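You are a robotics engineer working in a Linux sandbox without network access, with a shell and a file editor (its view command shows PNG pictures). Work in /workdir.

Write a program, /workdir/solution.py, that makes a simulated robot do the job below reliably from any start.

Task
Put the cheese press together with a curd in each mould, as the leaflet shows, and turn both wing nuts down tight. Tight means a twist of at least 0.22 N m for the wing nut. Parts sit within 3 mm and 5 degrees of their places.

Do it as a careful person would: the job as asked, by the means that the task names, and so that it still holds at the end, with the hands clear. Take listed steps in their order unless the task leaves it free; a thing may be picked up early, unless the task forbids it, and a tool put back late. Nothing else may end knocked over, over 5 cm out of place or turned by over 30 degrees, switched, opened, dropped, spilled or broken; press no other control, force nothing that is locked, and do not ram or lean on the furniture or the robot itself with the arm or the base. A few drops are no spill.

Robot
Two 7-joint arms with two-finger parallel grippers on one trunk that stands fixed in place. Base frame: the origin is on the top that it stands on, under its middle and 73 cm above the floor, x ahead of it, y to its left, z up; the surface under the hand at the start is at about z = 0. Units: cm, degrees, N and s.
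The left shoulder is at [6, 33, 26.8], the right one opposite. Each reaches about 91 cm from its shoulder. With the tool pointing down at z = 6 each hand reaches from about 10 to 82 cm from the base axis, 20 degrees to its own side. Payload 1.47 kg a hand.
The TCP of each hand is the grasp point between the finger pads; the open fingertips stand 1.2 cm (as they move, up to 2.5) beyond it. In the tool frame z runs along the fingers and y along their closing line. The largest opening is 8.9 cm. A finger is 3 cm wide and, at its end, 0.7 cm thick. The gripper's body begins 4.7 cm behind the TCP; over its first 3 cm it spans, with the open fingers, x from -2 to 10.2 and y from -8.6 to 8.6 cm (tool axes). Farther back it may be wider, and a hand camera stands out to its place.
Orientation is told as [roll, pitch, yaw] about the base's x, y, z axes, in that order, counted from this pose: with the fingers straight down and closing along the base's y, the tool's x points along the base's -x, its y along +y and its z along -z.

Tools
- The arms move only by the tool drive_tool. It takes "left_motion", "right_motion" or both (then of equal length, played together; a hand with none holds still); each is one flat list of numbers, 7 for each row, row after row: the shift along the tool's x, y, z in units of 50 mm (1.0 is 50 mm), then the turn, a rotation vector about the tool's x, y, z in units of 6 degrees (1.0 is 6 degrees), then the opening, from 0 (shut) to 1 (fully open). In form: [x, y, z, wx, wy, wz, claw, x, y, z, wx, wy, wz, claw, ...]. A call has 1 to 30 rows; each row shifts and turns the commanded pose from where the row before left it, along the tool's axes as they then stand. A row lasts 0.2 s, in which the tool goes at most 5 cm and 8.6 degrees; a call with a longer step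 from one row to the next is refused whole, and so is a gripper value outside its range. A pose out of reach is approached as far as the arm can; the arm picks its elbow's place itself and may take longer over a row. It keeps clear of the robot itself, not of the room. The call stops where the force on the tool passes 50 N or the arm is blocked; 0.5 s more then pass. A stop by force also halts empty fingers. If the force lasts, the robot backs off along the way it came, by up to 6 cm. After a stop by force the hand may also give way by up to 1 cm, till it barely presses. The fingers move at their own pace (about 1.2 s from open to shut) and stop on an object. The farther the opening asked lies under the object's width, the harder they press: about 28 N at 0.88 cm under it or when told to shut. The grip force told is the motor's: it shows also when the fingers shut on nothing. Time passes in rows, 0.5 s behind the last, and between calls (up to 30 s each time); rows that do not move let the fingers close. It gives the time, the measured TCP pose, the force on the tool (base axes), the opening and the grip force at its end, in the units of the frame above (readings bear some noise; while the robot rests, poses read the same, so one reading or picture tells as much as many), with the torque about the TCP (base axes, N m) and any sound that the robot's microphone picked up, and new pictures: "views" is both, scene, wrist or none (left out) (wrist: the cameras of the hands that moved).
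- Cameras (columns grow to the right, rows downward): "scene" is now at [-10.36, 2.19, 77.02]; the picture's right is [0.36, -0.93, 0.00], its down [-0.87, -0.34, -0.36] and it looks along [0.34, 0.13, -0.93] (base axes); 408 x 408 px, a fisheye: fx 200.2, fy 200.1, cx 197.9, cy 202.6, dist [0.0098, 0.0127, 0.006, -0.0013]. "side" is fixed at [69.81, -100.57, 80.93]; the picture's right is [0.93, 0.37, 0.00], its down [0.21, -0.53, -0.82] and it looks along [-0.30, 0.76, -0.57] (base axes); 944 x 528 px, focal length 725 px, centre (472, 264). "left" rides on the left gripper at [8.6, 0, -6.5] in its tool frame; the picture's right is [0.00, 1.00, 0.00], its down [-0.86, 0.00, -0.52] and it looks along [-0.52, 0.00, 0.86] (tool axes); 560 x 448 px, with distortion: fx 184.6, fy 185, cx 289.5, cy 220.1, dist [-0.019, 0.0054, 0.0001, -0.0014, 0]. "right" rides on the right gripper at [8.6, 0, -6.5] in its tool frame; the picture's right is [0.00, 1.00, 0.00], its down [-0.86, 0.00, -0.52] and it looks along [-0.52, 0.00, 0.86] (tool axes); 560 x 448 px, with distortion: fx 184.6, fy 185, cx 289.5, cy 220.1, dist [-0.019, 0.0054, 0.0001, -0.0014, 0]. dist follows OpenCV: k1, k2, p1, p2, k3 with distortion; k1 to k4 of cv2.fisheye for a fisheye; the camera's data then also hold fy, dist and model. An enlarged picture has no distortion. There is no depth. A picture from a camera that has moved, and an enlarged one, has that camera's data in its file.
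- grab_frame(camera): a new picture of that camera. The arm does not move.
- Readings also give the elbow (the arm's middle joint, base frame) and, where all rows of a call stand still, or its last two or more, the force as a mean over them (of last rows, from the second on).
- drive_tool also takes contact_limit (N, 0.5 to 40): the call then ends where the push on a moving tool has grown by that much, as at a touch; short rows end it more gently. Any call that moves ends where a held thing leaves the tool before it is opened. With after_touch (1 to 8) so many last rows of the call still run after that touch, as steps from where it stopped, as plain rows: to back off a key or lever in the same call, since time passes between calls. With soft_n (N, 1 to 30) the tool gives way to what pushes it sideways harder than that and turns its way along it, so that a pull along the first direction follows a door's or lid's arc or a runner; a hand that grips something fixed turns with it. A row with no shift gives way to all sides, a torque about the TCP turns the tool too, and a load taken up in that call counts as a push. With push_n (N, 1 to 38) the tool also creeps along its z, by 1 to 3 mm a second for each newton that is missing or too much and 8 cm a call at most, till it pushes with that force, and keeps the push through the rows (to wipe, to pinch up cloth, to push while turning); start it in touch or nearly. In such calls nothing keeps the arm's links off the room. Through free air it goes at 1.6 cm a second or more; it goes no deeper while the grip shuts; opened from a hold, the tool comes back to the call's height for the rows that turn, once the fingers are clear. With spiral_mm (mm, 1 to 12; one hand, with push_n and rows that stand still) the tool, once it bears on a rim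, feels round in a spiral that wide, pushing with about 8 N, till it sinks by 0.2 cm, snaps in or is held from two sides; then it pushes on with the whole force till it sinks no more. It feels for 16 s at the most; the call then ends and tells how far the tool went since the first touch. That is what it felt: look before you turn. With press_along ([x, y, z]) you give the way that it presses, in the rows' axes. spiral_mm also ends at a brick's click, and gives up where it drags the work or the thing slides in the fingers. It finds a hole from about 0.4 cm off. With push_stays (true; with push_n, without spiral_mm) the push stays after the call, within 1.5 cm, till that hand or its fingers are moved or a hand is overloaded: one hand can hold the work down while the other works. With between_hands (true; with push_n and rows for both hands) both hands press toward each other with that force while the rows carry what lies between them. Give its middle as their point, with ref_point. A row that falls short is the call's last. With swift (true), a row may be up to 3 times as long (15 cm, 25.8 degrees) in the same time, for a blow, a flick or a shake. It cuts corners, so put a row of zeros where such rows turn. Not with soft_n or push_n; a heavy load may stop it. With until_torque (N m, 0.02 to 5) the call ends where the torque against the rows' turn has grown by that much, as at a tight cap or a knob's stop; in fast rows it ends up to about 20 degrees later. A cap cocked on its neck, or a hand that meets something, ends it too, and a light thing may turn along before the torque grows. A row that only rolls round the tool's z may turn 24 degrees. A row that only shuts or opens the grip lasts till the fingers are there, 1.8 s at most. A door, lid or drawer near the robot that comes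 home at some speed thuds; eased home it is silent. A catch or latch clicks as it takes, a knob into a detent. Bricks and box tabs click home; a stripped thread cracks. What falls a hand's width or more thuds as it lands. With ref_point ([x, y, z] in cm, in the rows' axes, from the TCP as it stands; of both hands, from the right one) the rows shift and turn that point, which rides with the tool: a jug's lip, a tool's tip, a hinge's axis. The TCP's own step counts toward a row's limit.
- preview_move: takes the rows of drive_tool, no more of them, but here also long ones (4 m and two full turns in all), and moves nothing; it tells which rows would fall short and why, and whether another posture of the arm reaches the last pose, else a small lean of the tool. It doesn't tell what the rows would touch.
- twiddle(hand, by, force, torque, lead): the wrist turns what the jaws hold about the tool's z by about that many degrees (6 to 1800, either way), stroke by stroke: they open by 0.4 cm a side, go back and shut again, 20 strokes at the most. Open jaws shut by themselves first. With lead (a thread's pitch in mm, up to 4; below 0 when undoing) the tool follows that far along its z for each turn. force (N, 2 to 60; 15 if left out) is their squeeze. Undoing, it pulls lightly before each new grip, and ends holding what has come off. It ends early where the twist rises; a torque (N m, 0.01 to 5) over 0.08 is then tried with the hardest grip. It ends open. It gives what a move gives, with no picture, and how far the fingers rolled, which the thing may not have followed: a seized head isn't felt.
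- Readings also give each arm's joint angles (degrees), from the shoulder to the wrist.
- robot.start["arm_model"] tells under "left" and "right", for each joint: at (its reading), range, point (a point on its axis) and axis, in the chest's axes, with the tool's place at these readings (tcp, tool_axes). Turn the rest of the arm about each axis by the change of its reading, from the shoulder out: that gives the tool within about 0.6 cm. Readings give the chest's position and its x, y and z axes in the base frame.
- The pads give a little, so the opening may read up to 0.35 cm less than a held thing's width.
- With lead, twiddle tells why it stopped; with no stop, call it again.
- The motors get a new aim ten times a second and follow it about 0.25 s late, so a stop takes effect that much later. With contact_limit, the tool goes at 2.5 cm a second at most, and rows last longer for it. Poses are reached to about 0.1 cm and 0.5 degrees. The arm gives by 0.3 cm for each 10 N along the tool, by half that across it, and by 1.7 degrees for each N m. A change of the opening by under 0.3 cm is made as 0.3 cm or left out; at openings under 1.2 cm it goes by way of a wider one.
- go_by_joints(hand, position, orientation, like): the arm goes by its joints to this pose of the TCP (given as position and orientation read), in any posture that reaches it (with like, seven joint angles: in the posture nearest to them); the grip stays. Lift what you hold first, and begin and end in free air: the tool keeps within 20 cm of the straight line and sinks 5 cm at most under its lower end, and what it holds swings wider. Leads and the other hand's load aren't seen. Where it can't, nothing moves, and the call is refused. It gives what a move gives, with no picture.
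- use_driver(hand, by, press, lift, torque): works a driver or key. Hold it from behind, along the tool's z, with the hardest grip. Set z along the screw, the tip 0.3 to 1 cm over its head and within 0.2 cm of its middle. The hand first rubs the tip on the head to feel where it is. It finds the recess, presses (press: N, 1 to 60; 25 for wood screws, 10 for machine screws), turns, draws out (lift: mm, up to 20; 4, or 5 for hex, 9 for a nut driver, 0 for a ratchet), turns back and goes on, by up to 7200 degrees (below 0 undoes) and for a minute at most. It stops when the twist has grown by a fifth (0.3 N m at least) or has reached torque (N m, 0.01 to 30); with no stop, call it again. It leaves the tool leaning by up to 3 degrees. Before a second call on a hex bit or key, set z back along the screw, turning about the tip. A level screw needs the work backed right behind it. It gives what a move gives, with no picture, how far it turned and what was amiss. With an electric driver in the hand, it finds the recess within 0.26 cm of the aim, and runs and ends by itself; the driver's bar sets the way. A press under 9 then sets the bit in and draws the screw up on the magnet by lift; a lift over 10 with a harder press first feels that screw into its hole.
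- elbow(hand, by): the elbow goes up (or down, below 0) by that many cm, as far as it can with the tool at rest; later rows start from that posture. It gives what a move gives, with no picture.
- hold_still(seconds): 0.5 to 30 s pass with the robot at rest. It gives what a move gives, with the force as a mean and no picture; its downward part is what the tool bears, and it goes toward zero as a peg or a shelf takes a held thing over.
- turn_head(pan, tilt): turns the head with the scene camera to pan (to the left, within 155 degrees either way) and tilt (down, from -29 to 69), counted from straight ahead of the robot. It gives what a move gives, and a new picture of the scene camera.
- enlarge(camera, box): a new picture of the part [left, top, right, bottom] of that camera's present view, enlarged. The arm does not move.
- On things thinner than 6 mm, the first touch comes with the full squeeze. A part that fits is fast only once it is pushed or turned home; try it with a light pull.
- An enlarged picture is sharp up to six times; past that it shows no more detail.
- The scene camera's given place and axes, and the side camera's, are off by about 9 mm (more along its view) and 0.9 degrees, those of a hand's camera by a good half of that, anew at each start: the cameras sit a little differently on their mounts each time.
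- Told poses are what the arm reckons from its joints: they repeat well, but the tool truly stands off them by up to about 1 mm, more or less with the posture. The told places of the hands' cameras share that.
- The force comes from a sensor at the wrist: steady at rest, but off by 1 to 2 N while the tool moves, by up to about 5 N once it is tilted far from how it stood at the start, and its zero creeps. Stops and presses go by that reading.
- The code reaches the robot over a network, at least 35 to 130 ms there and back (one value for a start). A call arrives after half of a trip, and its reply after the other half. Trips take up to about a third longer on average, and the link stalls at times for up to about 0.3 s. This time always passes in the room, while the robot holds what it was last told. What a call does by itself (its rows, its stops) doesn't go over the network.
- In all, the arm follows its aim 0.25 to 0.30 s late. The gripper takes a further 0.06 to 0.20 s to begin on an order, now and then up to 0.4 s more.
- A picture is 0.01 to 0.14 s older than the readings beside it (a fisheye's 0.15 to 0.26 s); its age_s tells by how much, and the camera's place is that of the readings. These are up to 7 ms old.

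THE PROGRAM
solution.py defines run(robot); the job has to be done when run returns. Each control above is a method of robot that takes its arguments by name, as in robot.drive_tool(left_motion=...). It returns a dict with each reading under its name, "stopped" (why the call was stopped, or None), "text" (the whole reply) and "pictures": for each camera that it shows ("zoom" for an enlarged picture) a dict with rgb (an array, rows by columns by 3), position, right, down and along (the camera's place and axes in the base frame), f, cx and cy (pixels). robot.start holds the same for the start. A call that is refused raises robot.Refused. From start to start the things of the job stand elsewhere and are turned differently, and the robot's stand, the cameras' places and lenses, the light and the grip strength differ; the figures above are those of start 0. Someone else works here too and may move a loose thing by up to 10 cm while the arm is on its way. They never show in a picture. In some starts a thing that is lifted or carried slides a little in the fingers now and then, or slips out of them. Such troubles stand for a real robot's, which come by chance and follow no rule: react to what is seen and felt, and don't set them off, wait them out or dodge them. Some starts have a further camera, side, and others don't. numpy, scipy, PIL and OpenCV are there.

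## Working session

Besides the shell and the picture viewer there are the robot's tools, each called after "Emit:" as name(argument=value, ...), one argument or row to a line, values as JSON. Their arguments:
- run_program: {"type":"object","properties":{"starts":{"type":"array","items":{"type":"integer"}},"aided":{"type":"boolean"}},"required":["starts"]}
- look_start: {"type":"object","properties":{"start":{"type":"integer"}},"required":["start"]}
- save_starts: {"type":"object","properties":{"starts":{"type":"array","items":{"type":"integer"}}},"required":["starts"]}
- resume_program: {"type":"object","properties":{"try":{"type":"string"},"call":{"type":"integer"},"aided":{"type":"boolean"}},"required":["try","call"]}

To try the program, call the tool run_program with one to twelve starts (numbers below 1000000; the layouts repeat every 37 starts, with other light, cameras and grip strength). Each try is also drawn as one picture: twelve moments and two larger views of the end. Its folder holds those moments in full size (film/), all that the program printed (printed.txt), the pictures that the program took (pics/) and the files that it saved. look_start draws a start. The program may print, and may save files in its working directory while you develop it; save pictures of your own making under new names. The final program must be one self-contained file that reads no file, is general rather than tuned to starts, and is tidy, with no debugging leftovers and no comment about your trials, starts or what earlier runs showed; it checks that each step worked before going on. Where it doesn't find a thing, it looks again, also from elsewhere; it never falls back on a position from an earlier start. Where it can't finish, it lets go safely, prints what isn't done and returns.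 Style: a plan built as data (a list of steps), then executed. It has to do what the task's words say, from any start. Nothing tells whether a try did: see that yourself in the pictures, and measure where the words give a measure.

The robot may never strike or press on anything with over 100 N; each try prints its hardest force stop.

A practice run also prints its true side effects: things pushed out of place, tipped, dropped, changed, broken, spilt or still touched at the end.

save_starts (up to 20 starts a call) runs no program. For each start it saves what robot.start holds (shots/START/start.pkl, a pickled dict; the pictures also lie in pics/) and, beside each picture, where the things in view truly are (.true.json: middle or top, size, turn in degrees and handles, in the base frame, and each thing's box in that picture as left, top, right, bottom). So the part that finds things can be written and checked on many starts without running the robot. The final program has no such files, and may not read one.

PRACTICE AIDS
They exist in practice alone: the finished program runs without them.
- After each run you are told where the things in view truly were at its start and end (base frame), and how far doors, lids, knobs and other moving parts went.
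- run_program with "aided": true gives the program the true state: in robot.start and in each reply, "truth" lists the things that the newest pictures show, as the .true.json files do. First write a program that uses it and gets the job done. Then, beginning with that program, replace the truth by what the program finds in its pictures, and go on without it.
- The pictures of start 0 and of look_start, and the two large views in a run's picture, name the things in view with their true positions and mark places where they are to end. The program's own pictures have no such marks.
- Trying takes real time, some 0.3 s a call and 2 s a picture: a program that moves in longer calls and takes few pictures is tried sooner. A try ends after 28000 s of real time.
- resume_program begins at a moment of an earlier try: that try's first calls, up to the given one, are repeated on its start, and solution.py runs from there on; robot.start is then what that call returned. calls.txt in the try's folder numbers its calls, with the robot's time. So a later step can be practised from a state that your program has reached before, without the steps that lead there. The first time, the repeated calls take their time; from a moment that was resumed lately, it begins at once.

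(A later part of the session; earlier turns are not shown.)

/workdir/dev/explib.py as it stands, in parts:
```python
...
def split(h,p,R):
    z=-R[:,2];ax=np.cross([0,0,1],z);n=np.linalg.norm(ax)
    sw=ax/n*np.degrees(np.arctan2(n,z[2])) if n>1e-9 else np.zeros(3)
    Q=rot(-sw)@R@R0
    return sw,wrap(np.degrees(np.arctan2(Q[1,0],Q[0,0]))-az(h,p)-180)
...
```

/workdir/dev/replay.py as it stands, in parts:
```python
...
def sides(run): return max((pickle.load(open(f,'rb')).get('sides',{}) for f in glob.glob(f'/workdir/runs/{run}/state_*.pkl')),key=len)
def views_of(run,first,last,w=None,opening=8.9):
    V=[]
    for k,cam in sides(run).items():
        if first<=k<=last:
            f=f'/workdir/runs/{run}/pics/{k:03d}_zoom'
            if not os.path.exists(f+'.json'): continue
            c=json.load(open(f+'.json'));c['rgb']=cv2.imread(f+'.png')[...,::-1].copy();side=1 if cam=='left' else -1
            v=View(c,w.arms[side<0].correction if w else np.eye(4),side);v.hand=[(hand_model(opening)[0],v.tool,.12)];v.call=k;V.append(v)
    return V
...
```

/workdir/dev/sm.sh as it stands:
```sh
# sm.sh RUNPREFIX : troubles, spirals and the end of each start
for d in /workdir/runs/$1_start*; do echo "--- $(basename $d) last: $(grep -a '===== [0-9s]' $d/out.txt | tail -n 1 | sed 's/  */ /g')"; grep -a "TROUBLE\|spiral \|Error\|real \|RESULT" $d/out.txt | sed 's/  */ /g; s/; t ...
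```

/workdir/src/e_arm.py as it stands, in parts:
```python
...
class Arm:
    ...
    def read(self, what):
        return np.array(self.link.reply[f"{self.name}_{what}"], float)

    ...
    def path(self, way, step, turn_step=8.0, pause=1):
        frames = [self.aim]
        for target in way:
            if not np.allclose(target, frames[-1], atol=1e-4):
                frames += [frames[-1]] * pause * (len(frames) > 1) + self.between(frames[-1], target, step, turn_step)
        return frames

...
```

```bash
cd /workdir; grep -a -v "  stop stopped in row.*changed" runs/034_start12/out.txt | sed -n '/===== 17/,$p' | sed 's/  */ /g' | cut -c1-200 | grep -av "recheck\|hold 0\.[49]\|hold 0 -\?0.00 -\?[14]0" | head -90
```

```text
 644.0 #442 ===== 17
 656.4 #446 grasp right wing nut 13.76 [ 44.8 7.63 3.47 0.29 0.31 129.38] [37.57 16.25 3.44 60. 0.18 73.92] [-1.4 0. 1.6] 6.40 0.15
 663.2 #449 refit wing nut [ 0.27 -0.01 -0.05 -0.15 0.29 -16.32] 0.91 0.99 97
 670.4 #452 surface True -0.10 [ 0.4 -0.9 1.2]
 673.4 #454 gripped False 4.47 27.5 [ 0.3 -0.9 1.2] [0.12 0.05 0. ]
 675.8 #457 hold 0 -0.00 0 [ 0.13 0.03 -0.02 -0.2 -0.15 0.15] 0.94 0.94 99 4.47 27.3
 678.8 #460 hold 0 -0.00 0 [ 0.04 0. -0.03 0.02 0.54 -0.08] 0.96 0.99 99 4.47 26.9
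 682.7 #462 lower True 0.12 [ 0.3 -0.9 3.2] [-0.09 0.05 0.05]
 686.3 #465 ===== r465
 686.3 #466 grasp right wing nut 1.65 [37.77 17.25 3.82 0. -0. 58.35] [ 59.14 60.28 21.17 0. -0. -60.06] [0. 0. 2.82] 6.40 0.00
 690.6 #469 refit base [ 0.21 0.28 -0. -0. -0. -0.07] 0.80 0.33 8
 694.4 #472 refit wing nut [ 0.02 -0.23 0.02 0. 0. -1.73] 0.91 0.97 103
 701.2 #475 gripped False 4.56 23.7 [-0.2 -1.2 0.4] [ 0.17 -0.01 0. ]
 703.6 #478 hold 0 0.00 0 [-0.04 -0. 0.03 0.11 -1.62 0.04] 0.94 0.99 96 4.56 23.4
 707.4 #481 hold 0 -0.00 0 [ 0.01 -0.01 -0. -0.08 -0.23 0. ] 0.88 0.99 96 4.56 23.8
 707.4 #481 refit base [-0.07 -0.02 0. 0. -0. 0.02] 0.91 0.50 7
 711.8 #483 lower True 0.15 [ 1.4 -1.3 1.3] [0.19 0.04 0.01]
 715.7 #487 judge wing nut [-0.05 -0.09 0.01 -0.01 0. -2.27] 0.90 0.99 101
 715.7 #487 judge wing nut [-0.05 -0.15 0.12 -0.35 0.1 -2.35] 0.92 0.99 101
 715.7 #487 ===== 18
 715.7 #488 grasp right wing nut 4.47 [ 36.88 -4.59 3.64 -0.06 -0.41 -94.04] [ 34.23 5.16 3.63 0. 0. -45. ] [ 0. -1.14 1.77] 4.08 0.00
 722.0 #491 refit wing nut [ 0.27 0. -0.05 0.09 0.39 -12.77] 0.95 0.99 71
 728.6 #494 gripped False 2.29 25.2 [ 0.3 -1.1 0.8] [ 0.14 0.01 -0.01]
 731.1 #497 hold 0 0.00 0 [-0.04 -0.01 -0.02 0.02 -2.28 -0.18] 0.93 0.99 60 2.29 24.9
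 731.1 #499 stop stopped in row 8 (right hand): the held thing left the tool; the comma
 733.8 #499 TROUBLE the right hand did not get there: stopped in row 8 (right hand): the held thing left the tool; the commanded pose is now the measured one 
 733.8 #499 ===== t499
 751.9 #513 base [ 0.07 0.07 -0.01 -0. 0. -0.32] 0.87 435
 751.9 #513 seat wing nut 2 0.31 0.30 354
 751.9 #513 detect wing nut (0.71 n372 [ 42 -28 2] 120) (0.71 n371 [ 42 -28 2] 120) (0.70 n373 [ 42 -28 2] 121) (0.47 n353 [ 43 -28 2] 40)
 751.9 #513 things [('wing nut', [43.2, -27.9, 1.8], 120)]
 751.9 #514 grasp right wing nut 11.38 [37.77 7.94 3.43 -0.02 0.07 10.05] [ 35.25 12.45 3.39 -25.08 16.46 -135.72] [-1.21 0. 1.07] 6.40 0.45
 759.7 #517 refit wing nut [ 0.08 -0.01 -0.02 0.93 -0.38 -0.6 ] 0.96 0.99 67
 767.2 #520 surface True -0.03 [ 0. -0.8 1.8]
 769.5 #522 gripped False 4.6 23.8 [ 0.1 -0.8 1.4] [ 0.14 -0.05 0. ]
 771.9 #525 hold 0 0.00 0 [-0.03 0.01 0.05 0.07 0.07 0.02] 0.97 0.99 86 4.6 23.8
 776.7 #528 hold 0 0.00 0 [-0.01 -0. 0.01 -0.03 -0.26 0.12] 0.94 0.98 86 4.6 23.9
 780.0 #530 lower False -0.02 [ 0. -1. 0.3] [ 0.14 -0.03 -0.05]
 783.8 #533 ===== r533
 783.8 #534 grasp right wing nut 13.86 [ 34.62 11.43 3.46 0. 0. -134.7 ] [32.73 11.45 3.44 60. 0.18 78.72] [-1.4 0. 1.6] 6.40 0.15
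 787.0 #537 refit wing nut [ 0.2 -0.59 0.35 -30.81 -11.41 -9.02] 0.32 0.70 103
 787.0 #537 TROUBLE the wing nut is no longer where it was 
 787.0 #537 ===== t537
 806.9 #551 base [ 0.02 -0.05 0.01 -0. -0. 0.1 ] 0.84 392
 806.9 #551 seat wing nut 2 0.32 0.33 378
 806.9 #551 detect wing nut (0.78 n368 [ 40 -26 2] 121) (0.78 n369 [ 40 -26 2] 121) (0.77 n370 [ 40 -26 2] 122) (0.50 n364 [ 40 -26 1] 14)
 806.9 #551 things [('wing nut', [39.7, -26.7, 1.8], 121)]
 806.9 #552 grasp right wing nut 13.14 [34.07 10.36 3.57 0.99 -0.63 47.1 ] [ 33.35 13.28 3.52 -25.28 16.15 44.15] [1.21 0. 1.22] 6.40 0.45
 815.6 #555 refit wing nut [ 0.03 -0.02 -0.05 -1.18 0.35 0.55] 0.93 0.99 98
 823.3 #558 surface True -0.16 [-0.3 -0.9 1. ]
 825.6 #560 gripped False 4.6 25.2 [-0.3 -0.7 0.8] [ 0.14 -0.03 0. ]
 828.1 #563 hold 0 -0.00 0 [ 0.18 -0.05 -0.03 -0.03 4.23 -0.22] 0.88 0.99 72 4.6 25.3
 830.9 #566 hold 0 -0.00 0 [ 0.22 0.03 0.01 -0.16 1.14 0.31] 0.72 0.99 71 4.56 25.0
 834.1 #568 lower False -0.01 [ 0.2 -0.6 0.1] [ 0.07 -0.02 -0.05]
 837.8 #571 ===== r571
 837.8 #572 grasp right wing nut 13.86 [ 32.67 12.11 3.46 0. 0. -134.68] [32.73 11.45 3.44 60. 0.18 78.72] [-1.4 0. 1.6] 6.40 0.15
 845.2 #575 refit wing nut [ -0.14 -0.51 -0.03 -26.65 5.81 10.52] 0.19 0.14 73
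 845.2 #575 TROUBLE the wing nut is no longer where it was 
 845.2 #575 ===== t575
 865.1 #589 base [ 0. 0.02 0.03 -0. -0. -0.08] 0.88 472
 865.1 #589 seat wing nut 2 0.31 0.29 390
 865.1 #589 detect wing nut (0.79 n369 [ 38 -26 2] 121) (0.79 n371 [ 38 -26 2] 122) (0.78 n368 [ 38 -26 2] 120) (0.51 n302 [ 38 -27 2] 48)
 865.1 #589 things [('wing nut', [37.3, -26.9, 1.8], 121)]
 865.1 #590 grasp right wing nut 11.09 [31.74 10.76 3.42 0.82 -0.6 42.95] [ 31.34 12.41 3.39 15.8 25.5 -44.19] [1.21 0. 1.07] 6.40 0.45
 874.5 #593 refit wing nut [ 0.06 0.04 -0.02 1.26 -1.11 -1.42] 0.93 0.99 97
 881.4 #596 surface True 0.01 [ 0.1 -0.2 0.9]
 883.8 #598 gripped False 4.6 23.5 [ 0. -0.7 0.6] [ 0.05 -0.03 0. ]
 886.3 #601 hold 0 0.00 0 [ 0.22 -0.03 -0.02 -0.04 4.36 -0.13] 0.85 0.99 72 4.6 23.9
 889.6 #604 hold 0 -0.00 0 [ 0.05 -0. -0.03 -0.11 0.43 0.1 ] 0.83 0.99 72 4.6 23.8
 892.9 #606 lower False 0.04 [-0.2 -0.8 -0.1] [ 0.06 -0.08 -0.07]
 896.6 #609 ===== r609
 896.6 #610 grasp right wing nut 13.88 [ 30.72 13.56 3.46 0. -0. 134.66] [ 30.6 14.12 3.44 -42.3 -42.55 -58.95] [-1.4 0. 1.6] 6.40 0.15
 903.6 #613 refit wing nut [ 0.21 -0.52 -0.03 -27.15 0.92 -4.9 ] 0.20 0.11 72
 903.6 #613 TROUBLE the wing nut is no longer where it was 
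 903.6 #613 ===== t613
 917.5 #626 base [-0.03 -0.04 0.01 -0. -0. 0.1 ] 0.87 398
 917.5 #626 seat wing nut 2 0.31 0.32 389
 917.5 #626 detect wing nut (0.80 n367 [ 36 -26 2] 122) (0.79 n367 [ 36 -26 2] 121) (0.78 n367 [ 36 -26 2] 121) (0.55 n364 [ 36 -26 1] 76)
 917.5 #626 things [('wing nut', [35.1, -25.2, 1.8], 122)]
 917.5 #627 grasp right wing nut 11.92 [ 29.95 15.41 3.56 -0.98 -1.46 -49.18] [ 31.4 12.31 3.52 15.8 25.5 -44.1 ] [1.21 0. 1.22] 6.40 0.45
 924.8 #630 refit wing nut [ 0.01 0. -0.06 0.5 1.2 0.85] 0.93 0.99 98
 932.4 #633 surface True -0.16 [-0.4 -1. 2.1]
 934.7 #635 gripped False 4.6 25.4 [-0.2 -0.8 2.8] [0.11 0.02 0. ]
 937.2 #638 hold 0 0.00 0 [ 0.21 -0.01 0.01 0.05 4.67 -0.28] 0.87 0.99 72 4.6 24.9
 939.1 #641 hold 0 -0.00 0 [ 0.03 -0. -0.02 0. 0.45 -0.1 ] 0.81 0.99 71 4.6 24.8
 942.4 #643 lower False 0.03 [-0.1 -0.9 0.1] [ 0.07 -0.08 -0.08]
 946.1 #646 ===== r646
 946.1 #647 grasp right wing nut 13.88 [ 30.72 13.56 3.46 0. -0. 134.66] [ 30.6 14.12 3.44 -42.3 -42.55 -58.95] [-1.4 0. 1.6] 6.40 0.15
 953.2 #650 refit wing nut [ 0.24 -0.51 0.02 -26.33 0.09 -3.9 ] 0.20 0.11 74
 953.2 #650 TROUBLE the wing nut is no longer where it was 
```

```bash
cd /workdir; for d in runs/03[2-4]_start*; do echo "-- $d"; grep -a "grasp .* wing nut\|TROUBLE\|===== 1[789]\|detect wing\|nudge" $d/out.txt | sed -n '/===== 17/,/===== 19/p' | sed 's/  */ /g; s/; the commanded.*//' | cut -c1-170 | head -14; done 2>/dev/null | cut -c1-170 | grep -v "=====" | head -150
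```

```text
-- runs/032_start13
-- runs/032_start16
 823.7 #494 grasp right wing nut 13.36 [41.08 23.99 3.48 0.64 -0.26 43.86] [28.18 17.24 3.44 60. -0.19 72.58] [-1.4 0. 1.6] 6.40 0.15
 858.8 #514 grasp right wing nut 1.61 [28.4 18.55 3.82 0. -0. 56.75] [ 56.81 64.25 21.17 0. -0. -64.41] [0. 0. 2.82] 6.40 0.00
 903.5 #537 TROUBLE no hand can take a wing nut
 935.4 #538 TROUBLE no hand can take a wing nut
 956.7 #539 TROUBLE no hand can take a wing nut
 975.3 #540 TROUBLE no hand can take a wing nut
 993.5 #541 TROUBLE no hand can take a wing nut
1009.7 #542 TROUBLE no hand can take a wing nut
1036.4 #543 TROUBLE no hand can take a wing nut
1050.6 #544 TROUBLE no hand can take a wing nut
1064.7 #545 TROUBLE no hand can take a wing nut
-- runs/032_start20
 718.2 #444 grasp left wing nut 17.75 [ 66.18 -57.05 3.49 -0.52 1.29 -100.97] [ 59.34 -60.38 3.44 -51.94 30.04 -59.67] [-1.4 0. 1.6] 6.40 0.15
 751.1 #464 grasp left wing nut 1.78 [ 59.69 -60.94 3.82 0. -0. -44.39] [ 26.57 -21.78 21.17 0. 0. 21.86] [0. 0. 2.82] 6.40 0.00
 797.6 #489 grasp right wing nut 13.70 [ 40.59 2.61 3.46 -0.23 0.06 -107.09] [35.8 11.85 3.44 60. -0.05 78.11] [-1.4 0. 1.6] 6.40 0.15
 821.8 #502 TROUBLE the right hand did not get there: stopped in row 15 (right hand): the held thing left the tool
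 841.4 #516 detect wing nut (0.86 m1.39 n350 [ 41 -25 2] 89) (0.86 m1.34 n351 [ 41 -25 2] 90) (0.87 m1.33 n349 [ 41 -25 2] 88) (0.84 m1.29 n347 [ 41 -25 2] 86)
 841.4 #517 grasp right wing nut 14.03 [ 34.96 15.37 3.51 1.31 1.78 128.42] [31.33 21.29 3.44 57.97 15.48 83.66] [-1.4 0. 1.6] 6.40 0.15
 871.5 #531 TROUBLE the right hand did not get there: stopped in row 6 (right hand): the held thing left the tool
 889.2 #545 detect wing nut (0.87 m1.40 n347 [ 41 -23 2] 88) (0.87 m1.35 n348 [ 41 -23 2] 89) (0.86 m1.32 n347 [ 41 -23 2] 87) (0.48 m1.27 n386 [ 41 -23 1] 7)
 889.2 #546 grasp right wing nut 13.59 [ 37.06 14.79 3.48 -0.26 -0.99 -29.65] [ 34.8 17.51 3.44 -57.94 15.58 -122.56] [-1.4 0. 1.6] 6.40 0.15
 925.3 #566 grasp right wing nut 0.16 [34.44 16.55 3.82 0. -0. 42.8 ] [ 36.85 48.42 21.17 0. 0. -48.4 ] [0. 0. 2.82] 6.40 0.00
-- runs/032_start27
-- runs/032_start29
-- runs/032_start3
 787.6 #460 grasp right wing nut 0.04 [42.9 2.41 3.82 0. 0. -2.75] [ 37.49 37.62 21.17 -0. -0. -37.57] [0. 0. 2.82] 6.40 0.00
 822.1 #482 grasp right wing nut 13.98 [ 44.89 19.96 3.46 -0.12 0.08 -144.53] [ 34.39 12.15 3.44 -30.01 -51.96 -42.16] [-1.4 0. 1.6] 6.40 0.15
 858.5 #502 grasp right wing nut 1.46 [ 34.9 11.4 3.82 0. -0. -26.03] [ 58.97 59.92 21.17 -0. -0. -59.92] [0. 0. 2.82] 6.40 0.00
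-- runs/032_start30
1138.8 #599 grasp right wing nut 13.66 [42.43 -0.79 3.48 0.29 -0.79 21.32] [ 29.78 -3.18 3.44 51.92 -30.07 63.1 ] [-1.4 0. 1.6] 6.40 0.15
1174.7 #619 grasp right wing nut 0.58 [30.1 -2.01 3.82 0. -0. 46.84] [ 50.74 54.36 21.17 0. -0. -54.36] [0. 0. 2.82] 6.40 0.00
1215.9 #641 grasp right wing nut 13.68 [ 40.77 -17.8 3.48 -0.83 0.34 -94.45] [ 36.32 -9.05 3.44 57.93 -15.61 83.98] [-1.4 0. 1.6] 6.40 0.15
1254.0 #661 grasp right wing nut 0.18 [36.4 -7.98 3.82 0. -0. 67.94] [ 32.21 23.26 21.17 0. -0. -23.26] [0. 0. 2.82] 6.40 0.00
-- runs/032_start4
 898.0 #540 grasp right wing nut 13.60 [44.95 16.18 3.46 0.02 0.01 97.45] [ 36.23 21.38 3.44 57.95 -15.55 53.59] [-1.4 0. 1.6] 6.40 0.15
 936.9 #562 grasp left wing nut 2.24 [ 62.19 -56.95 3.82 0. -0. -62.55] [ 31.2 -18.66 21.17 0. -0. 18.68] [0. 0. 2.82] 6.40 0.00
 971.9 #583 TROUBLE no hand can take a wing nut
 988.3 #584 TROUBLE no hand can take a wing nut
1019.9 #585 TROUBLE no hand can take a wing nut
1043.7 #586 TROUBLE no hand can take a wing nut
1063.2 #587 TROUBLE no hand can take a wing nut
1083.0 #588 TROUBLE no hand can take a wing nut
1108.1 #589 TROUBLE no hand can take a wing nut
-- runs/032_start5
-- runs/032_start6
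-- runs/032_start8
 975.6 #535 grasp right wing nut 13.39 [ 42.86 13.74 3.48 -0.08 -0.88 -18.99] [23.43 20.81 3.44 60. 0.04 69.23] [-1.4 0. 1.6] 6.40 0.15
1012.3 #555 grasp right wing nut 1.78 [ 23.69 22.35 3.82 0. -0. -97.79] [ 59.04 60.4 21.17 0. -0. -60.75] [0. 0. 2.82] 6.40 0.00
1059.2 #579 grasp right wing nut 13.56 [36.46 2.48 3.45 -1.09 -0.06 90.76] [ 34.23 10.79 3.44 51.98 -29.97 49.25] [-1.4 0. 1.6] 6.40 0.15
1092.8 #599 grasp right wing nut 0.12 [34.68 11.65 3.82 0. -0. 34.24] [ 36.93 38.56 21.17 0. -0. -38.85] [0. 0. 2.82] 6.40 0.00
-- runs/032_start9
-- runs/033_start30
-- runs/034_start11
-- runs/034_start12
 656.4 #446 grasp right wing nut 13.76 [ 44.8 7.63 3.47 0.29 0.31 129.38] [37.57 16.25 3.44 60. 0.18 73.92] [-1.4 0. 1.6] 6.40 0.15
 686.3 #466 grasp right wing nut 1.65 [37.77 17.25 3.82 0. -0. 58.35] [ 59.14 60.28 21.17 0. -0. -60.06] [0. 0. 2.82] 6.40 0.00
 715.7 #488 grasp right wing nut 4.47 [ 36.88 -4.59 3.64 -0.06 -0.41 -94.04] [ 34.23 5.16 3.63 0. 0. -45. ] [ 0. -1.14 1.77] 4.08 0.00
 733.8 #499 TROUBLE the right hand did not get there: stopped in row 8 (right hand): the held thing left the tool
 751.9 #513 detect wing nut (0.71 n372 [ 42 -28 2] 120) (0.71 n371 [ 42 -28 2] 120) (0.70 n373 [ 42 -28 2] 121) (0.47 n353 [ 43 -28 2] 40)
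 751.9 #514 grasp right wing nut 11.38 [37.77 7.94 3.43 -0.02 0.07 10.05] [ 35.25 12.45 3.39 -25.08 16.46 -135.72] [-1.21 0. 1.07] 6.40 0.45
 783.8 #534 grasp right wing nut 13.86 [ 34.62 11.43 3.46 0. 0. -134.7 ] [32.73 11.45 3.44 60. 0.18 78.72] [-1.4 0. 1.6] 6.40 0.15
 787.0 #537 TROUBLE the wing nut is no longer where it was 
 806.9 #551 detect wing nut (0.78 n368 [ 40 -26 2] 121) (0.78 n369 [ 40 -26 2] 121) (0.77 n370 [ 40 -26 2] 122) (0.50 n364 [ 40 -26 1] 14)
 806.9 #552 grasp right wing nut 13.14 [34.07 10.36 3.57 0.99 -0.63 47.1 ] [ 33.35 13.28 3.52 -25.28 16.15 44.15] [1.21 0. 1.22] 6.40 0.45
 837.8 #572 grasp right wing nut 13.86 [ 32.67 12.11 3.46 0. 0. -134.68] [32.73 11.45 3.44 60. 0.18 78.72] [-1.4 0. 1.6] 6.40 0.15
 845.2 #575 TROUBLE the wing nut is no longer where it was 
-- runs/034_start13
 915.5 #520 grasp right wing nut 4.33 [ 38.64 11.18 3.64 -0.01 0.12 -98.43] [ 25.38 9.31 3.63 0. 0. -45. ] [ 0. -1.14 1.77] 4.08 0.00
 940.9 #538 grasp right wing nut 13.87 [ 25.19 8.89 3.46 0. -0. -134.58] [23.1 3.81 3.44 60. 0.11 86.3 ] [-1.4 0. 1.6] 6.40 0.15
 972.9 #558 grasp right wing nut 0.31 [23.15 5.5 3.82 0. -0. 69.1 ] [ 30.37 36.22 21.17 0. 0. -36.27] [0. 0. 2.82] 6.40 0.00
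1026.4 #591 detect wing nut (0.74 n363 [ 48 -32 1] 120) (0.74 n365 [ 48 -32 1] 121) (0.45 n356 [ 48 -31 0] 40) (0.45 n364 [ 48 -32 2] 154)
1026.4 #592 nudge right [ 48.57 -31.97 0.78] [ 46.12 -30.56 3.63] [ 50.24 -32.93 3.63]
1056.9 #611 detect wing nut (0.68 n376 [ 51 -33 1] 122) (0.68 n375 [ 51 -33 1] 121) (0.43 n382 [ 52 -34 0] 10) (0.43 n383 [ 52 -34 0] 9)
1056.9 #612 grasp right wing nut 14.26 [ 46.2 -0.98 2.56 0.65 1.47 -22.96] [ 35.55 1. 3.52 -21.29 21.14 -135.8 ] [-1.21 -0. 1.22] 6.40 0.45
1086.7 #632 grasp right wing nut 13.99 [ 34.86 -0.1 3.46 0. 0. -134.7 ] [ 29.11 7.03 3.44 57.98 -15.43 68.07] [-1.4 0. 1.6] 6.40 0.15
1089.5 #635 TROUBLE the wing nut is no longer where it was 
1109.6 #649 detect wing nut (0.77 n371 [ 41 -33 2] 121) (0.76 n370 [ 41 -33 2] 121) (0.76 n372 [ 41 -33 2] 122) (0.75 n369 [ 41 -33 2] 120)
1109.6 #650 grasp right wing nut 11.31 [34.3 -1.19 3.42 0.74 -0.73 46.38] [ 29.57 5.02 3.39 -22.7 19.62 44.14] [1.21 0. 1.07] 6.40 0.45
1139.6 #670 grasp right wing nut 13.98 [ 28.94 3.8 3.46 0. 0. -134.64] [ 27.13 7.54 3.44 57.98 -15.43 67.56] [-1.4 0. 1.6] 6.40 0.15
-- runs/034_start14
 707.8 #473 grasp left wing nut 19.42 [ 68.34 -49.66 3.45 0.3 -1.04 -114.55] [ 65.93 -59.59 3.44 -15.36 -58. 44.76] [-1.4 0. 1.6] 6.40 0.15
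 751.9 #497 grasp right wing nut 0.00 [ 35.2 14.76 3.82 0. -0. -14.85] [ 37.23 37.86 21.17 -0. -0. -37.85] [0. 0. 2.82] 6.40 0.00
 781.7 #519 grasp right wing nut 13.46 [ 45.98 -4.49 3.48 -0.38 -0.69 -24.14] [ 39.91 6.5 3.44 52.05 -29.84 53.67] [-1.4 0. 1.6] 6.40 0.15
 810.1 #539 grasp right wing nut 1.67 [40.32 7.29 3.82 0. -0. 68.89] [ 59.17 60.18 21.17 -0. -0. -60.18] [0. 0. 2.82] 6.40 0.00
-- runs/034_start16
 759.0 #584 grasp right wing nut 13.35 [41.08 23.99 3.48 0.78 -0.32 44.06] [ 27.56 13.42 3.44 57.92 -15.66 61.45] [-1.4 0. 1.6] 6.40 0.15
 787.9 #604 grasp right wing nut 1.30 [27.89 14.65 3.82 0. -0. 45.26] [ 56.92 63.52 21.17 0. -0. -65.09] [0. 0. 2.82] 6.40 0.00
 809.5 #618 TROUBLE the right hand did not get there: stopped in row 8 (right hand): the held thing left the tool
 826.5 #632 detect wing nut (0.85 n324 [ 43 -19 3] 177) (0.63 n291 [ 43 -19 2] 68) (0.63 n291 [ 43 -19 2] 69) (0.60 n281 [ 43 -19 3] 70)
 867.8 #645 detect wing nut (0.85 n351 [ 48 -24 1] 75) (0.84 n350 [ 48 -24 1] 76) (0.84 n349 [ 48 -24 1] 78) (0.52 n384 [ 49 -24 1] 54)
 867.8 #646 nudge right [ 47.22 -23.58 1.21] [ 44.66 -23.58 3.63] [ 49.41 -23.58 3.63]
 898.7 #665 detect wing nut (0.81 n349 [ 51 -23 1] 89) (0.81 n349 [ 51 -23 1] 90) (0.81 n349 [ 51 -23 1] 88) (0.49 n370 [ 51 -23 1] 48)
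 898.7 #666 grasp right wing nut 5.79 [ 45.47 13.1 2.68 0.02 0.76 -104.26] [ 25.91 15.56 3.63 0. 0. -45. ] [ 0. -1.14 1.77] 4.08 0.00
 937.2 #684 grasp right wing nut 13.98 [ 25.72 15.15 3.46 0. 0. -134.59] [ 25.62 14.47 3.44 57.92 -15.66 60.41] [-1.4 0. 1.6] 6.40 0.15
 969.9 #704 grasp right wing nut 1.39 [25.97 15.78 3.82 0. -0. 74.46] [ 56.81 63.65 21.17 0. -0. -65.09] [0. 0. 2.82] 6.40 0.00
1026.9 #739 detect wing nut (0.80 n373 [ 43 -19 3] 179) (0.80 n373 [ 43 -19 3] 180) (0.65 n316 [ 42 -19 3] 69) (0.59 n312 [ 43 -19 3] 74)
1026.9 #740 nudge right [ 42.9 -19.2 2.16] [ 44.03 -17.25 4.53] [ 41.66 -21.36 4.53]
-- runs/034_start17
-- runs/034_start27
 632.0 #442 grasp right wing nut 14.05 [ 49.22 -26.85 3.47 0.55 -0.11 105.44] [ 42.36 -27.24 3.44 42.5 -42.36 72.33] [-1.4 0. 1.6] 6.40 0.15
 659.3 #462 grasp right wing nut 0.12 [ 42.57 -26.36 3.82 0. -0. 57.42] [ 30.27 -13.88 21.17 -0. 0. 13.83] [0. 0. 2.82] 6.40 0.00
 685.3 #484 grasp right wing nut 13.66 [ 46.42 -43.78 3.46 -0.05 0.08 -102.47] [ 39.41 -34.81 3.44 -52.01 29.92 -85.09] [-1.4 0. 1.6] 6.40 0.15
 715.5 #504 grasp right wing nut 0.29 [ 39.47 -35.8 3.82 0. -0. -69.25] [ 36.37 35.72 21.17 -0. 0. -35.74] [0. 0. 2.82] 6.40 0.00
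-- runs/034_start29
-- runs/034_start4
1478.0 #1035 grasp right wing nut 13.63 [44.71 16.15 3.48 0.67 0.3 98.41] [ 36.22 21.37 3.44 57.94 -15.6 53.56] [-1.4 0. 1.6] 6.40 0.15
1506.1 #1055 grasp right wing nut 0.16 [36.63 22.23 3.82 0. -0. 37.44] [ 40.35 43.14 21.17 -0. 0. -43.37] [0. 0. 2.82] 6.40 0.00
1559.3 #1088 detect wing nut (0.79 n351 [ 53 -24 1] 88) (0.79 n351 [ 53 -24 1] 88) (0.79 n351 [ 53 -24 1] 88) (0.36 n337 [ 52 -25 0] 40)
1559.3 #1089 nudge right [ 52.88 -25.19 0.89] [ 49.25 -25.19 3.63] [ 54. -25.19 3.63]
1588.7 #1108 detect wing nut (0.83 n354 [ 56 -23 1] 90) (0.82 n354 [ 56 -23 1] 90) (0.82 n354 [ 56 -23 1] 90) (0.37 n307 [ 56 -24 0] 79)
1588.7 #1109 grasp right wing nut 16.07 [ 51.38 9.33 2.46 -0.03 -0.01 -75.27] [ 41.19 14.5 3.44 -60. 0.07 -104.57] [-1.4 0. 1.6] 6.40 0.15
1611.5 #1125 TROUBLE the right hand did not get there: stopped in row 8 (right hand): the held thing left the tool
1632.3 #1140 detect wing nut (0.80 n384 [ 45 -22 1] 1) (0.80 n384 [ 45 -22 1] 1) (0.80 n384 [ 45 -22 1] 1) (0.79 n384 [ 45 -22 1] 1)
1632.3 #1141 grasp right wing nut 2.23 [ 40.68 16.02 3.82 0. 0. -33.15] [ 63.52 62.21 21.18 -0. 0. -62.43] [0. 0. 2.82] 6.40 0.00
-- runs/034_start5
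1199.2 #746 grasp right wing nut 14.52 [19.12 10.29 3.48 0.71 -0.04 76.19] [ 22.84 18.99 3.44 -52.01 -29.91 -79.09] [-1.4 0. 1.6] 6.40 0.15
1230.8 #766 grasp right wing nut 1.83 [ 22.98 17.32 3.82 0. -0. -92.11] [ 59.17 59.43 21.17 -0. -0. -60.28] [0. 0. 2.82] 6.40 0.00
1262.6 #788 grasp right wing nut 13.46 [41.38 -3.87 3.49 0.54 -0.96 33.02] [ 37.52 4.89 3.44 -30.09 -51.91 -34.99] [-1.4 0. 1.6] 6.40 0.15
1290.8 #808 grasp right wing nut 0.12 [ 38.08 4.3 3.82 0. -0. -48.94] [ 37.07 37.33 21.17 -0. -0. -38.14] [0. 0. 2.82] 6.40 0.00
-- runs/034_start6
-- runs/034_start9
 700.2 #469 grasp right wing nut 1.49 [ 44.1 14.42 3.82 -0. -0. -14.72] [ 59.01 59.93 21.17 -0. -0. -60. ] [0. 0. 2.82] 6.40 0.00
 759.6 #502 detect wing nut (0.84 n353 [ 53 -30 1] 91) (0.84 n353 [ 53 -30 1] 91) (0.84 n353 [ 53 -30 1] 91) (0.40 n340 [ 53 -30 0] 68)
 759.6 #503 nudge right [ 53.08 -29.26 0.86] [ 49.48 -29.26 3.63] [ 54.23 -29.26 3.63]
 789.8 #522 detect wing nut (0.86 n239 [ 56 -31 1] 90) (0.86 n239 [ 56 -31 1] 91) (0.85 n239 [ 56 -31 1] 90) (0.39 n251 [ 56 -30 0] 41)
 789.8 #523 grasp right wing nut 15.86 [50.81 3.26 2.46 -0.24 0.25 40.08] [40.12 6.33 3.44 60. -0.03 83.65] [-1.4 0. 1.6] 6.40 0.15
 820.2 #543 grasp right wing nut 0.25 [ 40.2 7.29 3.82 0. -0. -82.61] [ 37.22 37.77 21.17 -0. -0. -37.8 ] [0. 0. 2.82] 6.40 0.00
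```

```bash
cd /workdir; grep -a -v "  stop stopped in row.*changed" runs/034_start4/out.txt | sed -n '/#647 TROUBLE/,/===== 05/p' | sed 's/  */ /g' | cut -c1-230 | grep -av "recheck\|hold 0\.[49]\|hold 0 -\?0.00 -\?[14]0\|preview" | head -40; ls runs/034_start4 | grep -v "ov_\|state_"; ls runs/034_start4/pics | head -20;  ls runs/034_start4/pics | wc -l; grep -c enlarge runs/034_start4/calls.txt; head -20 runs/034_start4/calls.txt | cut -c1-150
```

```text
 940.8 #647 TROUBLE the mould is no longer where it was 
 940.8 #647 ===== t647
 956.2 #660 seat mould 3 0.00 0.50 0
 956.2 #660 detect mould (0.26 n136 [ 16 -43 17] 9) (0.23 n207 [ 21 -59 4] 100) (0.23 n151 [ 14 -60 6] 95) (0.21 n170 [ 12 -66 4] 89)
 956.2 #660 detect mould (0.29 n141 [ 12 -55 6] 38) (0.26 n189 [ 21 -58 5] 92) (0.25 n190 [ 21 -60 4] 91) (0.25 n191 [ 14 -60 4] 91)
 956.2 #660 detect mould (0.25 n207 [ 16 -61 6] 122) (0.21 n267 [ 11 -63 3] 58) (0.19 n245 [ 17 -61 2] 69) (0.19 n203 [ 18 -58 5] 105)
 956.2 #660 detect mould (0.22 n214 [ 15 -60 4] 98) (0.21 n218 [ 22 -61 3] 81) (0.19 n212 [ 21 -62 5] 120) (0.18 n219 [ 17 -59 2] 60)
 956.2 #660 things [('guide bar', [23.4, 8.9, 1.7], 0), ('press bar', [47.4, 8.9, 1.9], 0), ('curd', [29.6, -22.3, 3.1], 0), ('curd', [40.1, -12.5, 3.1], 0), ('curd', [37.5, -29.0, 3.1], 0), ('plunger', [49.9, -14.2, 4.6], 0), ('p
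1038.1 #721 base [-0.01 0. 0. 0. 0. 0.01] 0.87 1052
1038.1 #721 seat mould 3 0.28 0.17 307
1038.1 #721 detect mould (0.90 n73 [ 9 -18 3] 89) (0.73 n88 [ 4 -13 3] 89) (0.56 n63 [ 9 -18 2] 58) (0.47 n46 [ 10 -15 2] 44)
1038.1 #721 things [('guide bar', [23.4, 8.9, 1.7], 0), ('press bar', [47.4, 8.9, 1.9], 0), ('curd', [29.6, -22.2, 3.1], 0), ('curd', [40.1, -12.5, 3.1], 0), ('curd', [37.5, -29.0, 3.1], 0), ('plunger', [49.9, -14.2, 4.6], 0), ('p
1056.9 #729 grasp right mould 15.58 [ 17.72 88.55 4.31 0.94 1.07 -129.83] [27.9 44.53 5.22 0. 0. 45.29] [3.45 0. 1.32] 7.60 0.00
1062.8 #732 refit mould [-0.14 0.21 -0.26 2.94 -0.62 0.07] 0.91 0.93 79
1071.3 #735 gripped False 5.59 20.9 [ 0.1 -0.4 -0.1] [0.03 0.04 0.01]
1073.6 #738 hold 0 0.00 0 [-0.09 -0.01 0.15 -0. -0.62 0.07] 0.95 0.98 63 5.59 20.5
1079.1 #741 hold 0 -0.00 0 [-0.01 -0. 0.01 0. -0.02 -0.01] 0.96 0.99 63 5.59 20.9
1083.1 #743 lower True -0.12 [ 0.1 -0.6 0.9] [0.09 0. 0.01]
1086.8 #746 ===== r746
1086.8 #747 grasp right mould 11.48 [25.77 39.52 4.38 45. -0.14 50.31] [ 56.56 58.42 10.12 38.92 22.59 -118.28] [4.34 0. 5.02] 7.60 0.00
1089.5 #750 refit mould [ 0.09 -0.14 -0.04 -0.43 -0.84 -0.01] 0.96 0.99 84
1096.6 #753 gripped False 5.59 27.4 [-0.2 -0.3 0.6] [-0.04 0. -0.01]
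1099.0 #756 hold 0 0.00 0 [-0.08 -0. 0.02 0.08 -1.3 -0.15] 0.95 0.99 51 5.59 26.8
1105.9 #759 hold 0 -0.00 0 [-0.01 -0. 0.03 0.15 -0.04 -0.29] 0.87 0.91 40 5.59 27.4
1105.9 #759 refit mould holder [ 0.01 -0.14 0. -0. -0. -0.04] 0.98 0.65 21
1110.5 #761 lower True 0.08 [ 0.1 -0.4 2.2] [0.01 0.06 0.05]
1114.3 #765 judge mould [-0.09 -0.02 -0.05 0.01 0.03 0. ] 0.98 0.93 70
1114.3 #765 judge mould [-0.01 -0.02 -0.13 0.01 0.08 0. ] 0.98 0.93 70
1114.3 #765 ===== 05
calls.txt
film
film.png
out.txt
pics
printed.txt
rec.pkl
solution.py
000_left.json
000_left.png
000_right.json
000_right.png
000_scene.json
000_scene.png
000_side.json
000_side.png
009_zoom.json
009_zoom.png
012_zoom.json
012_zoom.png
016_zoom.json
016_zoom.png
019_zoom.json
019_zoom.png
023_zoom.json
023_zoom.png
026_zoom.json
026_zoom.png
734
363
1 0.8 s drive_tool
2 2.0 s drive_tool
3 6.2 s go_by_joints
4 10.6 s go_by_joints
5 10.7 s preview_move
6 14.4 s drive_tool
7 14.5 s enlarge
8 14.6 s preview_move
9 18.8 s drive_tool
10 18.9 s enlarge
11 18.9 s preview_move
12 22.3 s drive_tool
13 22.4 s enlarge
14 22.5 s preview_move
15 25.1 s drive_tool
16 25.1 s enlarge
17 25.2 s preview_move
18 27.8 s drive_tool
19 27.9 s enlarge
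20 28.0 s preview_move
```

```bash
cd /workdir; grep -a -v "  stop stopped in row.*changed" runs/034_start11/out.txt | sed -n '/===== 00/,$p' | sed 's/  */ /g' | cut -c1-260 | grep -av "recheck" | head -24; cat runs/034_start11/printed.txt | head; python3 -c "
import cv2
im=cv2.imread('/workdir/runs/034_start11/film.png');print(im.shape);cv2.imwrite('/tmp/m.jpg',im[im.shape[0]//2:])"
```

```text
 85.4 #65 ===== 00
 117.5 #70 grasp left pan 1.16 [20.9 18.38 4.1 -0. 0. 71.61] [ 38.02 -39.17 6.2 0. -0. 129.23] [ 0. -4.85 3.1 ] 2.10 0.00
 121.3 #73 refit base [ 0.11 0.14 -0.02 -0. 0. -0.07] 0.98 0.98 241
 125.8 #76 refit pan [-0.03 0.02 -0.06 0. 0. -0. ] 0.96 0.99 180
 132.8 #79 TROUBLE the fingers met something beside the pan 
 132.8 #79 ===== t79
 150.2 #92 detect mould holder (0.91 n786 [31 41 1] 0) (0.57 n630 [31 35 1] 0) (0.49 n534 [31 48 1] 1) (0.38 n818 [31 41 3] 164)
 150.2 #92 things [('pan', [21.0, 39.6, 2.0], 0), ('guide bar', [18.5, 9.0, 1.7], 0), ('press bar', [42.6, 9.0, 1.9], 0), ('mould', [19.6, -21.6, 4.3], 0), ('mould', [10.1, -11.1, 3.3], 0), ('mould', [17.8, -33.9, 4.2], 0), ('curd', [28.3, -13.0, 3.1], 0), ('c
 169.6 #105 seat the pan 0.49 0.04 134
 169.6 #105 detect pan (0.94 n738 [21 40 1] 0) (0.93 n503 [21 40 3] 180) (0.65 n725 [21 36 1] 0) (0.57 n502 [21 39 4] 175)
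 169.6 #105 things [('guide bar', [18.5, 9.0, 1.7], 0), ('press bar', [42.6, 9.0, 1.9], 0), ('mould', [19.6, -21.6, 4.3], 0), ('mould', [10.1, -11.1, 3.3], 0), ('mould', [17.8, -33.9, 4.2], 0), ('curd', [28.3, -13.0, 3.1], 0), ('curd', [28.3, -21.5, 3.1], 0), 
 169.6 #105 TROUBLE no hand can take the pan 
 169.6 #105 ===== t105
 190.6 #119 seat the pan 0.51 0.04 134
 190.6 #119 detect pan (0.94 n783 [21 40 1] 0) (0.93 n529 [21 40 3] 180) (0.65 n739 [21 36 1] 0)
 190.6 #119 things [('guide bar', [18.5, 9.0, 1.7], 0), ('press bar', [42.6, 9.0, 1.9], 0), ('mould', [19.6, -21.6, 4.3], 0), ('mould', [10.1, -11.1, 3.3], 0), ('mould', [17.8, -33.9, 4.2], 0), ('curd', [28.3, -13.0, 3.1], 0), ('curd', [28.3, -21.5, 3.1], 0), 
 190.6 #119 TROUBLE no hand can take the pan 
 190.6 #119 ===== t119
 211.6 #133 seat the pan 0.49 0.04 134
 211.6 #133 detect pan (0.94 n749 [21 40 1] 0) (0.93 n506 [21 40 3] 180) (0.87 n752 [21 40 1] 0) (0.65 n706 [21 35 1] 0)
 211.6 #133 things [('guide bar', [18.5, 9.0, 1.7], 0), ('press bar', [42.6, 9.0, 1.9], 0), ('mould', [19.6, -21.6, 4.3], 0), ('mould', [10.1, -11.1, 3.3], 0), ('mould', [17.8, -33.9, 4.2], 0), ('curd', [28.3, -13.0, 3.1], 0), ('curd', [28.3, -21.5, 3.1], 0), 
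 211.6 #133 TROUBLE no hand can take the pan 
 211.6 #133 ===== t133
 232.8 #147 seat the pan 0.53 0.04 128
At the pan: the fingers met something beside the pan
At the pan: no hand can take the pan
At the pan: no hand can take the pan
At the pan: no hand can take the pan
At the pan: no hand can take the pan
At the pan: no hand can take the pan
At the pan: no hand can take the pan
At the pan: no hand can take the pan
At the pan: no hand can take the pan
At the pan: no hand can take the pan
(1000, 1280, 3)
```

View /tmp/m.jpg

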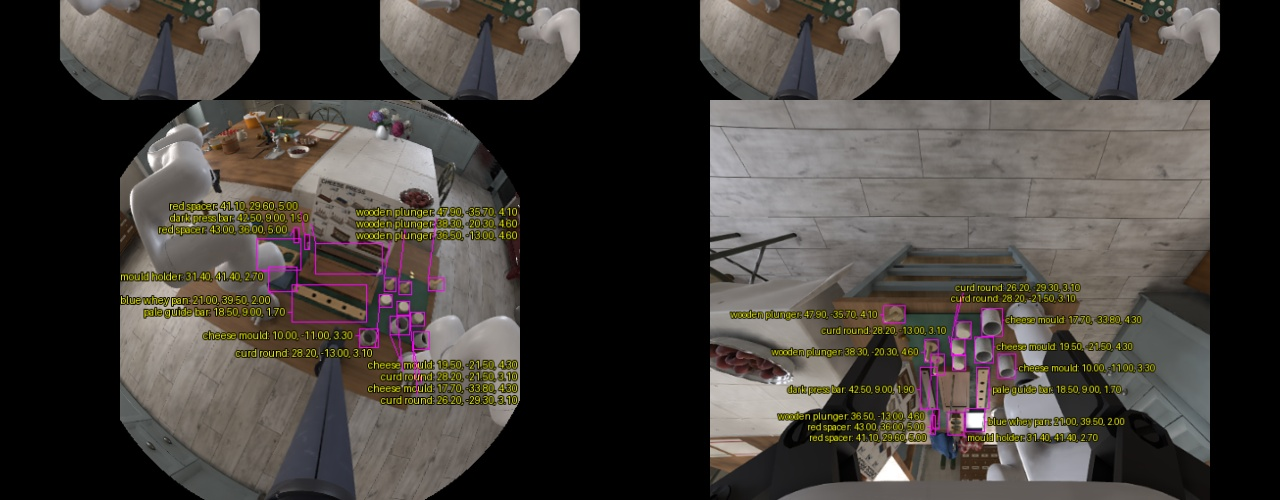

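```bash
cd /workdir; cp -r src src_bak7; cat dev/offs.py; python3 - <<'E'
s=open('dev/replay.py').read()
s=s.replace("""    for k,cam in sides(run).items():
        if first<=k<=last:
            f=f'/workdir/runs/{run}/pics/{k:03d}_zoom'
            if not os.path.exists(f+'.json'): continue
""","""    files=sorted(glob.glob(f'/workdir/runs/{run}/pics/*_zoom.json'),key=lambda f:int(f.split('/')[-1].split('_')[0]))
    for (k,cam),f in zip(sorted(sides(run).items()),files):
        if first<=k<=last:
            f=f[:-5]
""")
open('dev/replay.py','w').write(s)
E
for s in 6 29 17; do echo "-- $s"; grep -a "guide bar" runs/034_start$s/out.txt | sed 's/  */ /g' | grep -av "things\|TROUBLE" | cut -c1-200 | head -12; done
```

```text
import sys,glob;sys.path.insert(0,'/workdir/dev')
exec(compile(open('/workdir/solution.py').read(),'solution.py','exec'))
def note(*a): print(*[f'{x:.2f}' if isinstance(x,(float,np.floating)) else x for x in a])
class R: pass
def load_state(path):
    s=int(path.split('start')[1].split('/')[0])%37
    r=R();r.start=pickle.load(open(f'/workdir/shots/{s}/start.pkl','rb'));w=restore(r,pickle.load(open(path,'rb')))
    for a in w.arms: a.reaches=lambda *way,a=a: all(map(a.may_reach,way))
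    w.park=lambda a:None
    return w
-- 6
 79.8 #64 seat the guide bar 0.26 0.21 964
 79.8 #64 detect guide bar (0.65 n1342 [19 3 2] 152) (0.36 n1329 [20 3 0] 3) (0.35 n1298 [20 3 2] 170) (0.33 n1222 [20 3 4] 77)
 348.9 #245 recheck guide bar False 0.87 0.41 1329
 348.9 #245 seat the guide bar 0.31 0.23 1182
 348.9 #245 detect guide bar (0.27 n1285 [20 3 2] 179) (0.26 n1292 [20 3 0] 2) (0.21 n1214 [20 3 3] 128) (0.20 n1213 [21 3 2] 52)
 348.9 #245 detect guide bar (0.19 n566 [ 40 -31 3] 110) (0.19 n534 [ 39 -25 5] 64) (0.18 n456 [ 41 -25 3] 74) (0.17 n586 [ 41 -24 3] 47)
 348.9 #245 detect guide bar (0.18 n700 [ 41 -22 6] 147) (0.17 n665 [ 40 -20 7] 92) (0.17 n432 [ 39 -26 7] 69) (0.15 n595 [ 39 -34 5] 166)
 348.9 #245 detect guide bar (0.33 n1329 [19 3 2] 153) (0.23 n1233 [19 3 0] 154) (0.13 n970 [19 3 2] 66) (0.13 n999 [18 3 2] 109)
 784.1 #528 seat the guide bar 0.33 0.26 747
 784.1 #528 detect guide bar (0.16 n777 [21 3 4] 115) (0.16 n759 [22 3 3] 67) (0.15 n750 [21 5 4] 113) (0.14 n882 [23 4 2] 56)
 784.1 #528 detect guide bar (0.11 n766 [24 4 7] 68) (0.09 n760 [22 3 7] 109) (0.09 n759 [23 -1 8] 111) (0.08 n868 [22 6 8] 132)
 784.1 #528 detect guide bar (0.09 n739 [28 16 20] 56) (0.08 n798 [29 5 21] 76) (0.07 n735 [29 16 21] 76) (0.07 n707 [28 13 20] 121)
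-- 29
 85.2 #65 seat the guide bar 0.28 0.14 820
 85.2 #65 detect guide bar (0.54 n1030 [14 6 1] 3) (0.50 n1030 [14 6 2] 177) (0.38 n906 [14 6 0] 36) (0.33 n948 [15 5 1] 25)
 588.7 #403 seat the guide bar 0.29 0.26 746
 588.7 #403 detect guide bar (0.39 n942 [14 6 1] 7) (0.34 n942 [14 6 2] 173) (0.25 n943 [15 4 1] 7) (0.24 n944 [15 4 2] 173)
 588.7 #403 detect guide bar (0.39 n939 [14 6 1] 7) (0.20 n835 [13 6 4] 118) (0.19 n902 [14 6 3] 56) (0.14 n806 [15 6 5] 112)
 588.7 #403 detect guide bar (0.14 n751 [29 8 21] 66) (0.11 n752 [29 9 22] 7) (0.11 n948 [14 6 5] 34) (0.10 n486 [22 22 22] 8)
 588.7 #403 detect guide bar (0.12 n780 [28 6 21] 115) (0.10 n910 [28 3 22] 4) (0.10 n419 [31 20 22] 141) (0.10 n961 [18 6 1] 180)
 666.1 #461 seat the guide bar 0.31 0.31 1004
 666.1 #461 detect guide bar (0.33 n1311 [14 6 0] 4) (0.33 n1311 [14 6 2] 176) (0.22 n1179 [14 6 0] 25) (0.21 n1443 [17 0 0] 4)
 666.1 #461 detect guide bar (0.18 n1206 [14 6 2] 18) (0.15 n963 [36 -3 10] 38) (0.15 n993 [36 2 10] 10) (0.13 n980 [35 -3 12] 145)
 666.1 #461 detect guide bar (0.14 n1150 [36 8 10] 4) (0.12 n1008 [36 3 12] 144) (0.12 n1020 [35 -1 11] 13) (0.11 n878 [36 -2 12] 171)
 666.1 #461 detect guide bar (0.11 n1037 [35 -1 12] 1) (0.10 n1238 [18 4 1] 27) (0.08 n1258 [44 14 12] 4) (0.05 n925 [62 31 1] 16)
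-- 17
 84.9 #65 seat the guide bar 0.23 0.13 920
 84.9 #65 detect guide bar (0.62 n1122 [16 8 0] 2) (0.60 n1122 [16 8 1] 178) (0.60 n1122 [16 8 1] 178) (0.38 n1114 [16 8 1] 23)
 259.3 #159 recheck guide bar False 0.86 0.85 329
 530.6 #341 recheck guide bar False 0.69 0.52 980
 530.6 #341 seat the guide bar 0.29 0.14 862
 530.6 #341 detect guide bar (0.36 n980 [16 8 0] 1) (0.35 n980 [16 8 2] 179) (0.22 n734 [18 8 2] 69) (0.22 n741 [17 7 2] 110)
 530.6 #341 detect guide bar (0.17 n730 [19 8 4] 67) (0.16 n729 [18 8 4] 113) (0.16 n481 [18 19 4] 114) (0.11 n944 [19 7 3] 134)
 530.6 #341 detect guide bar (0.08 n616 [25 15 17] 66) (0.07 n697 [23 17 17] 128) (0.07 n577 [26 16 21] 108) (0.06 n588 [28 14 22] 128)
 530.6 #341 detect guide bar (0.12 n704 [15 15 4] 123) (0.08 n695 [24 15 16] 27) (0.08 n717 [23 7 17] 113) (0.07 n671 [23 13 17] 113)
 745.4 #455 seat the guide bar 0.31 0.30 717
 745.4 #455 detect guide bar (0.39 n901 [16 8 0] 1) (0.39 n901 [16 8 2] 179) (0.39 n901 [16 8 0] 1) (0.21 n710 [18 8 2] 65)
 745.4 #455 detect guide bar (0.24 n919 [17 8 2] 2) (0.23 n915 [17 8 3] 178) (0.20 n884 [17 8 3] 129) (0.16 n761 [18 9 5] 111)
```

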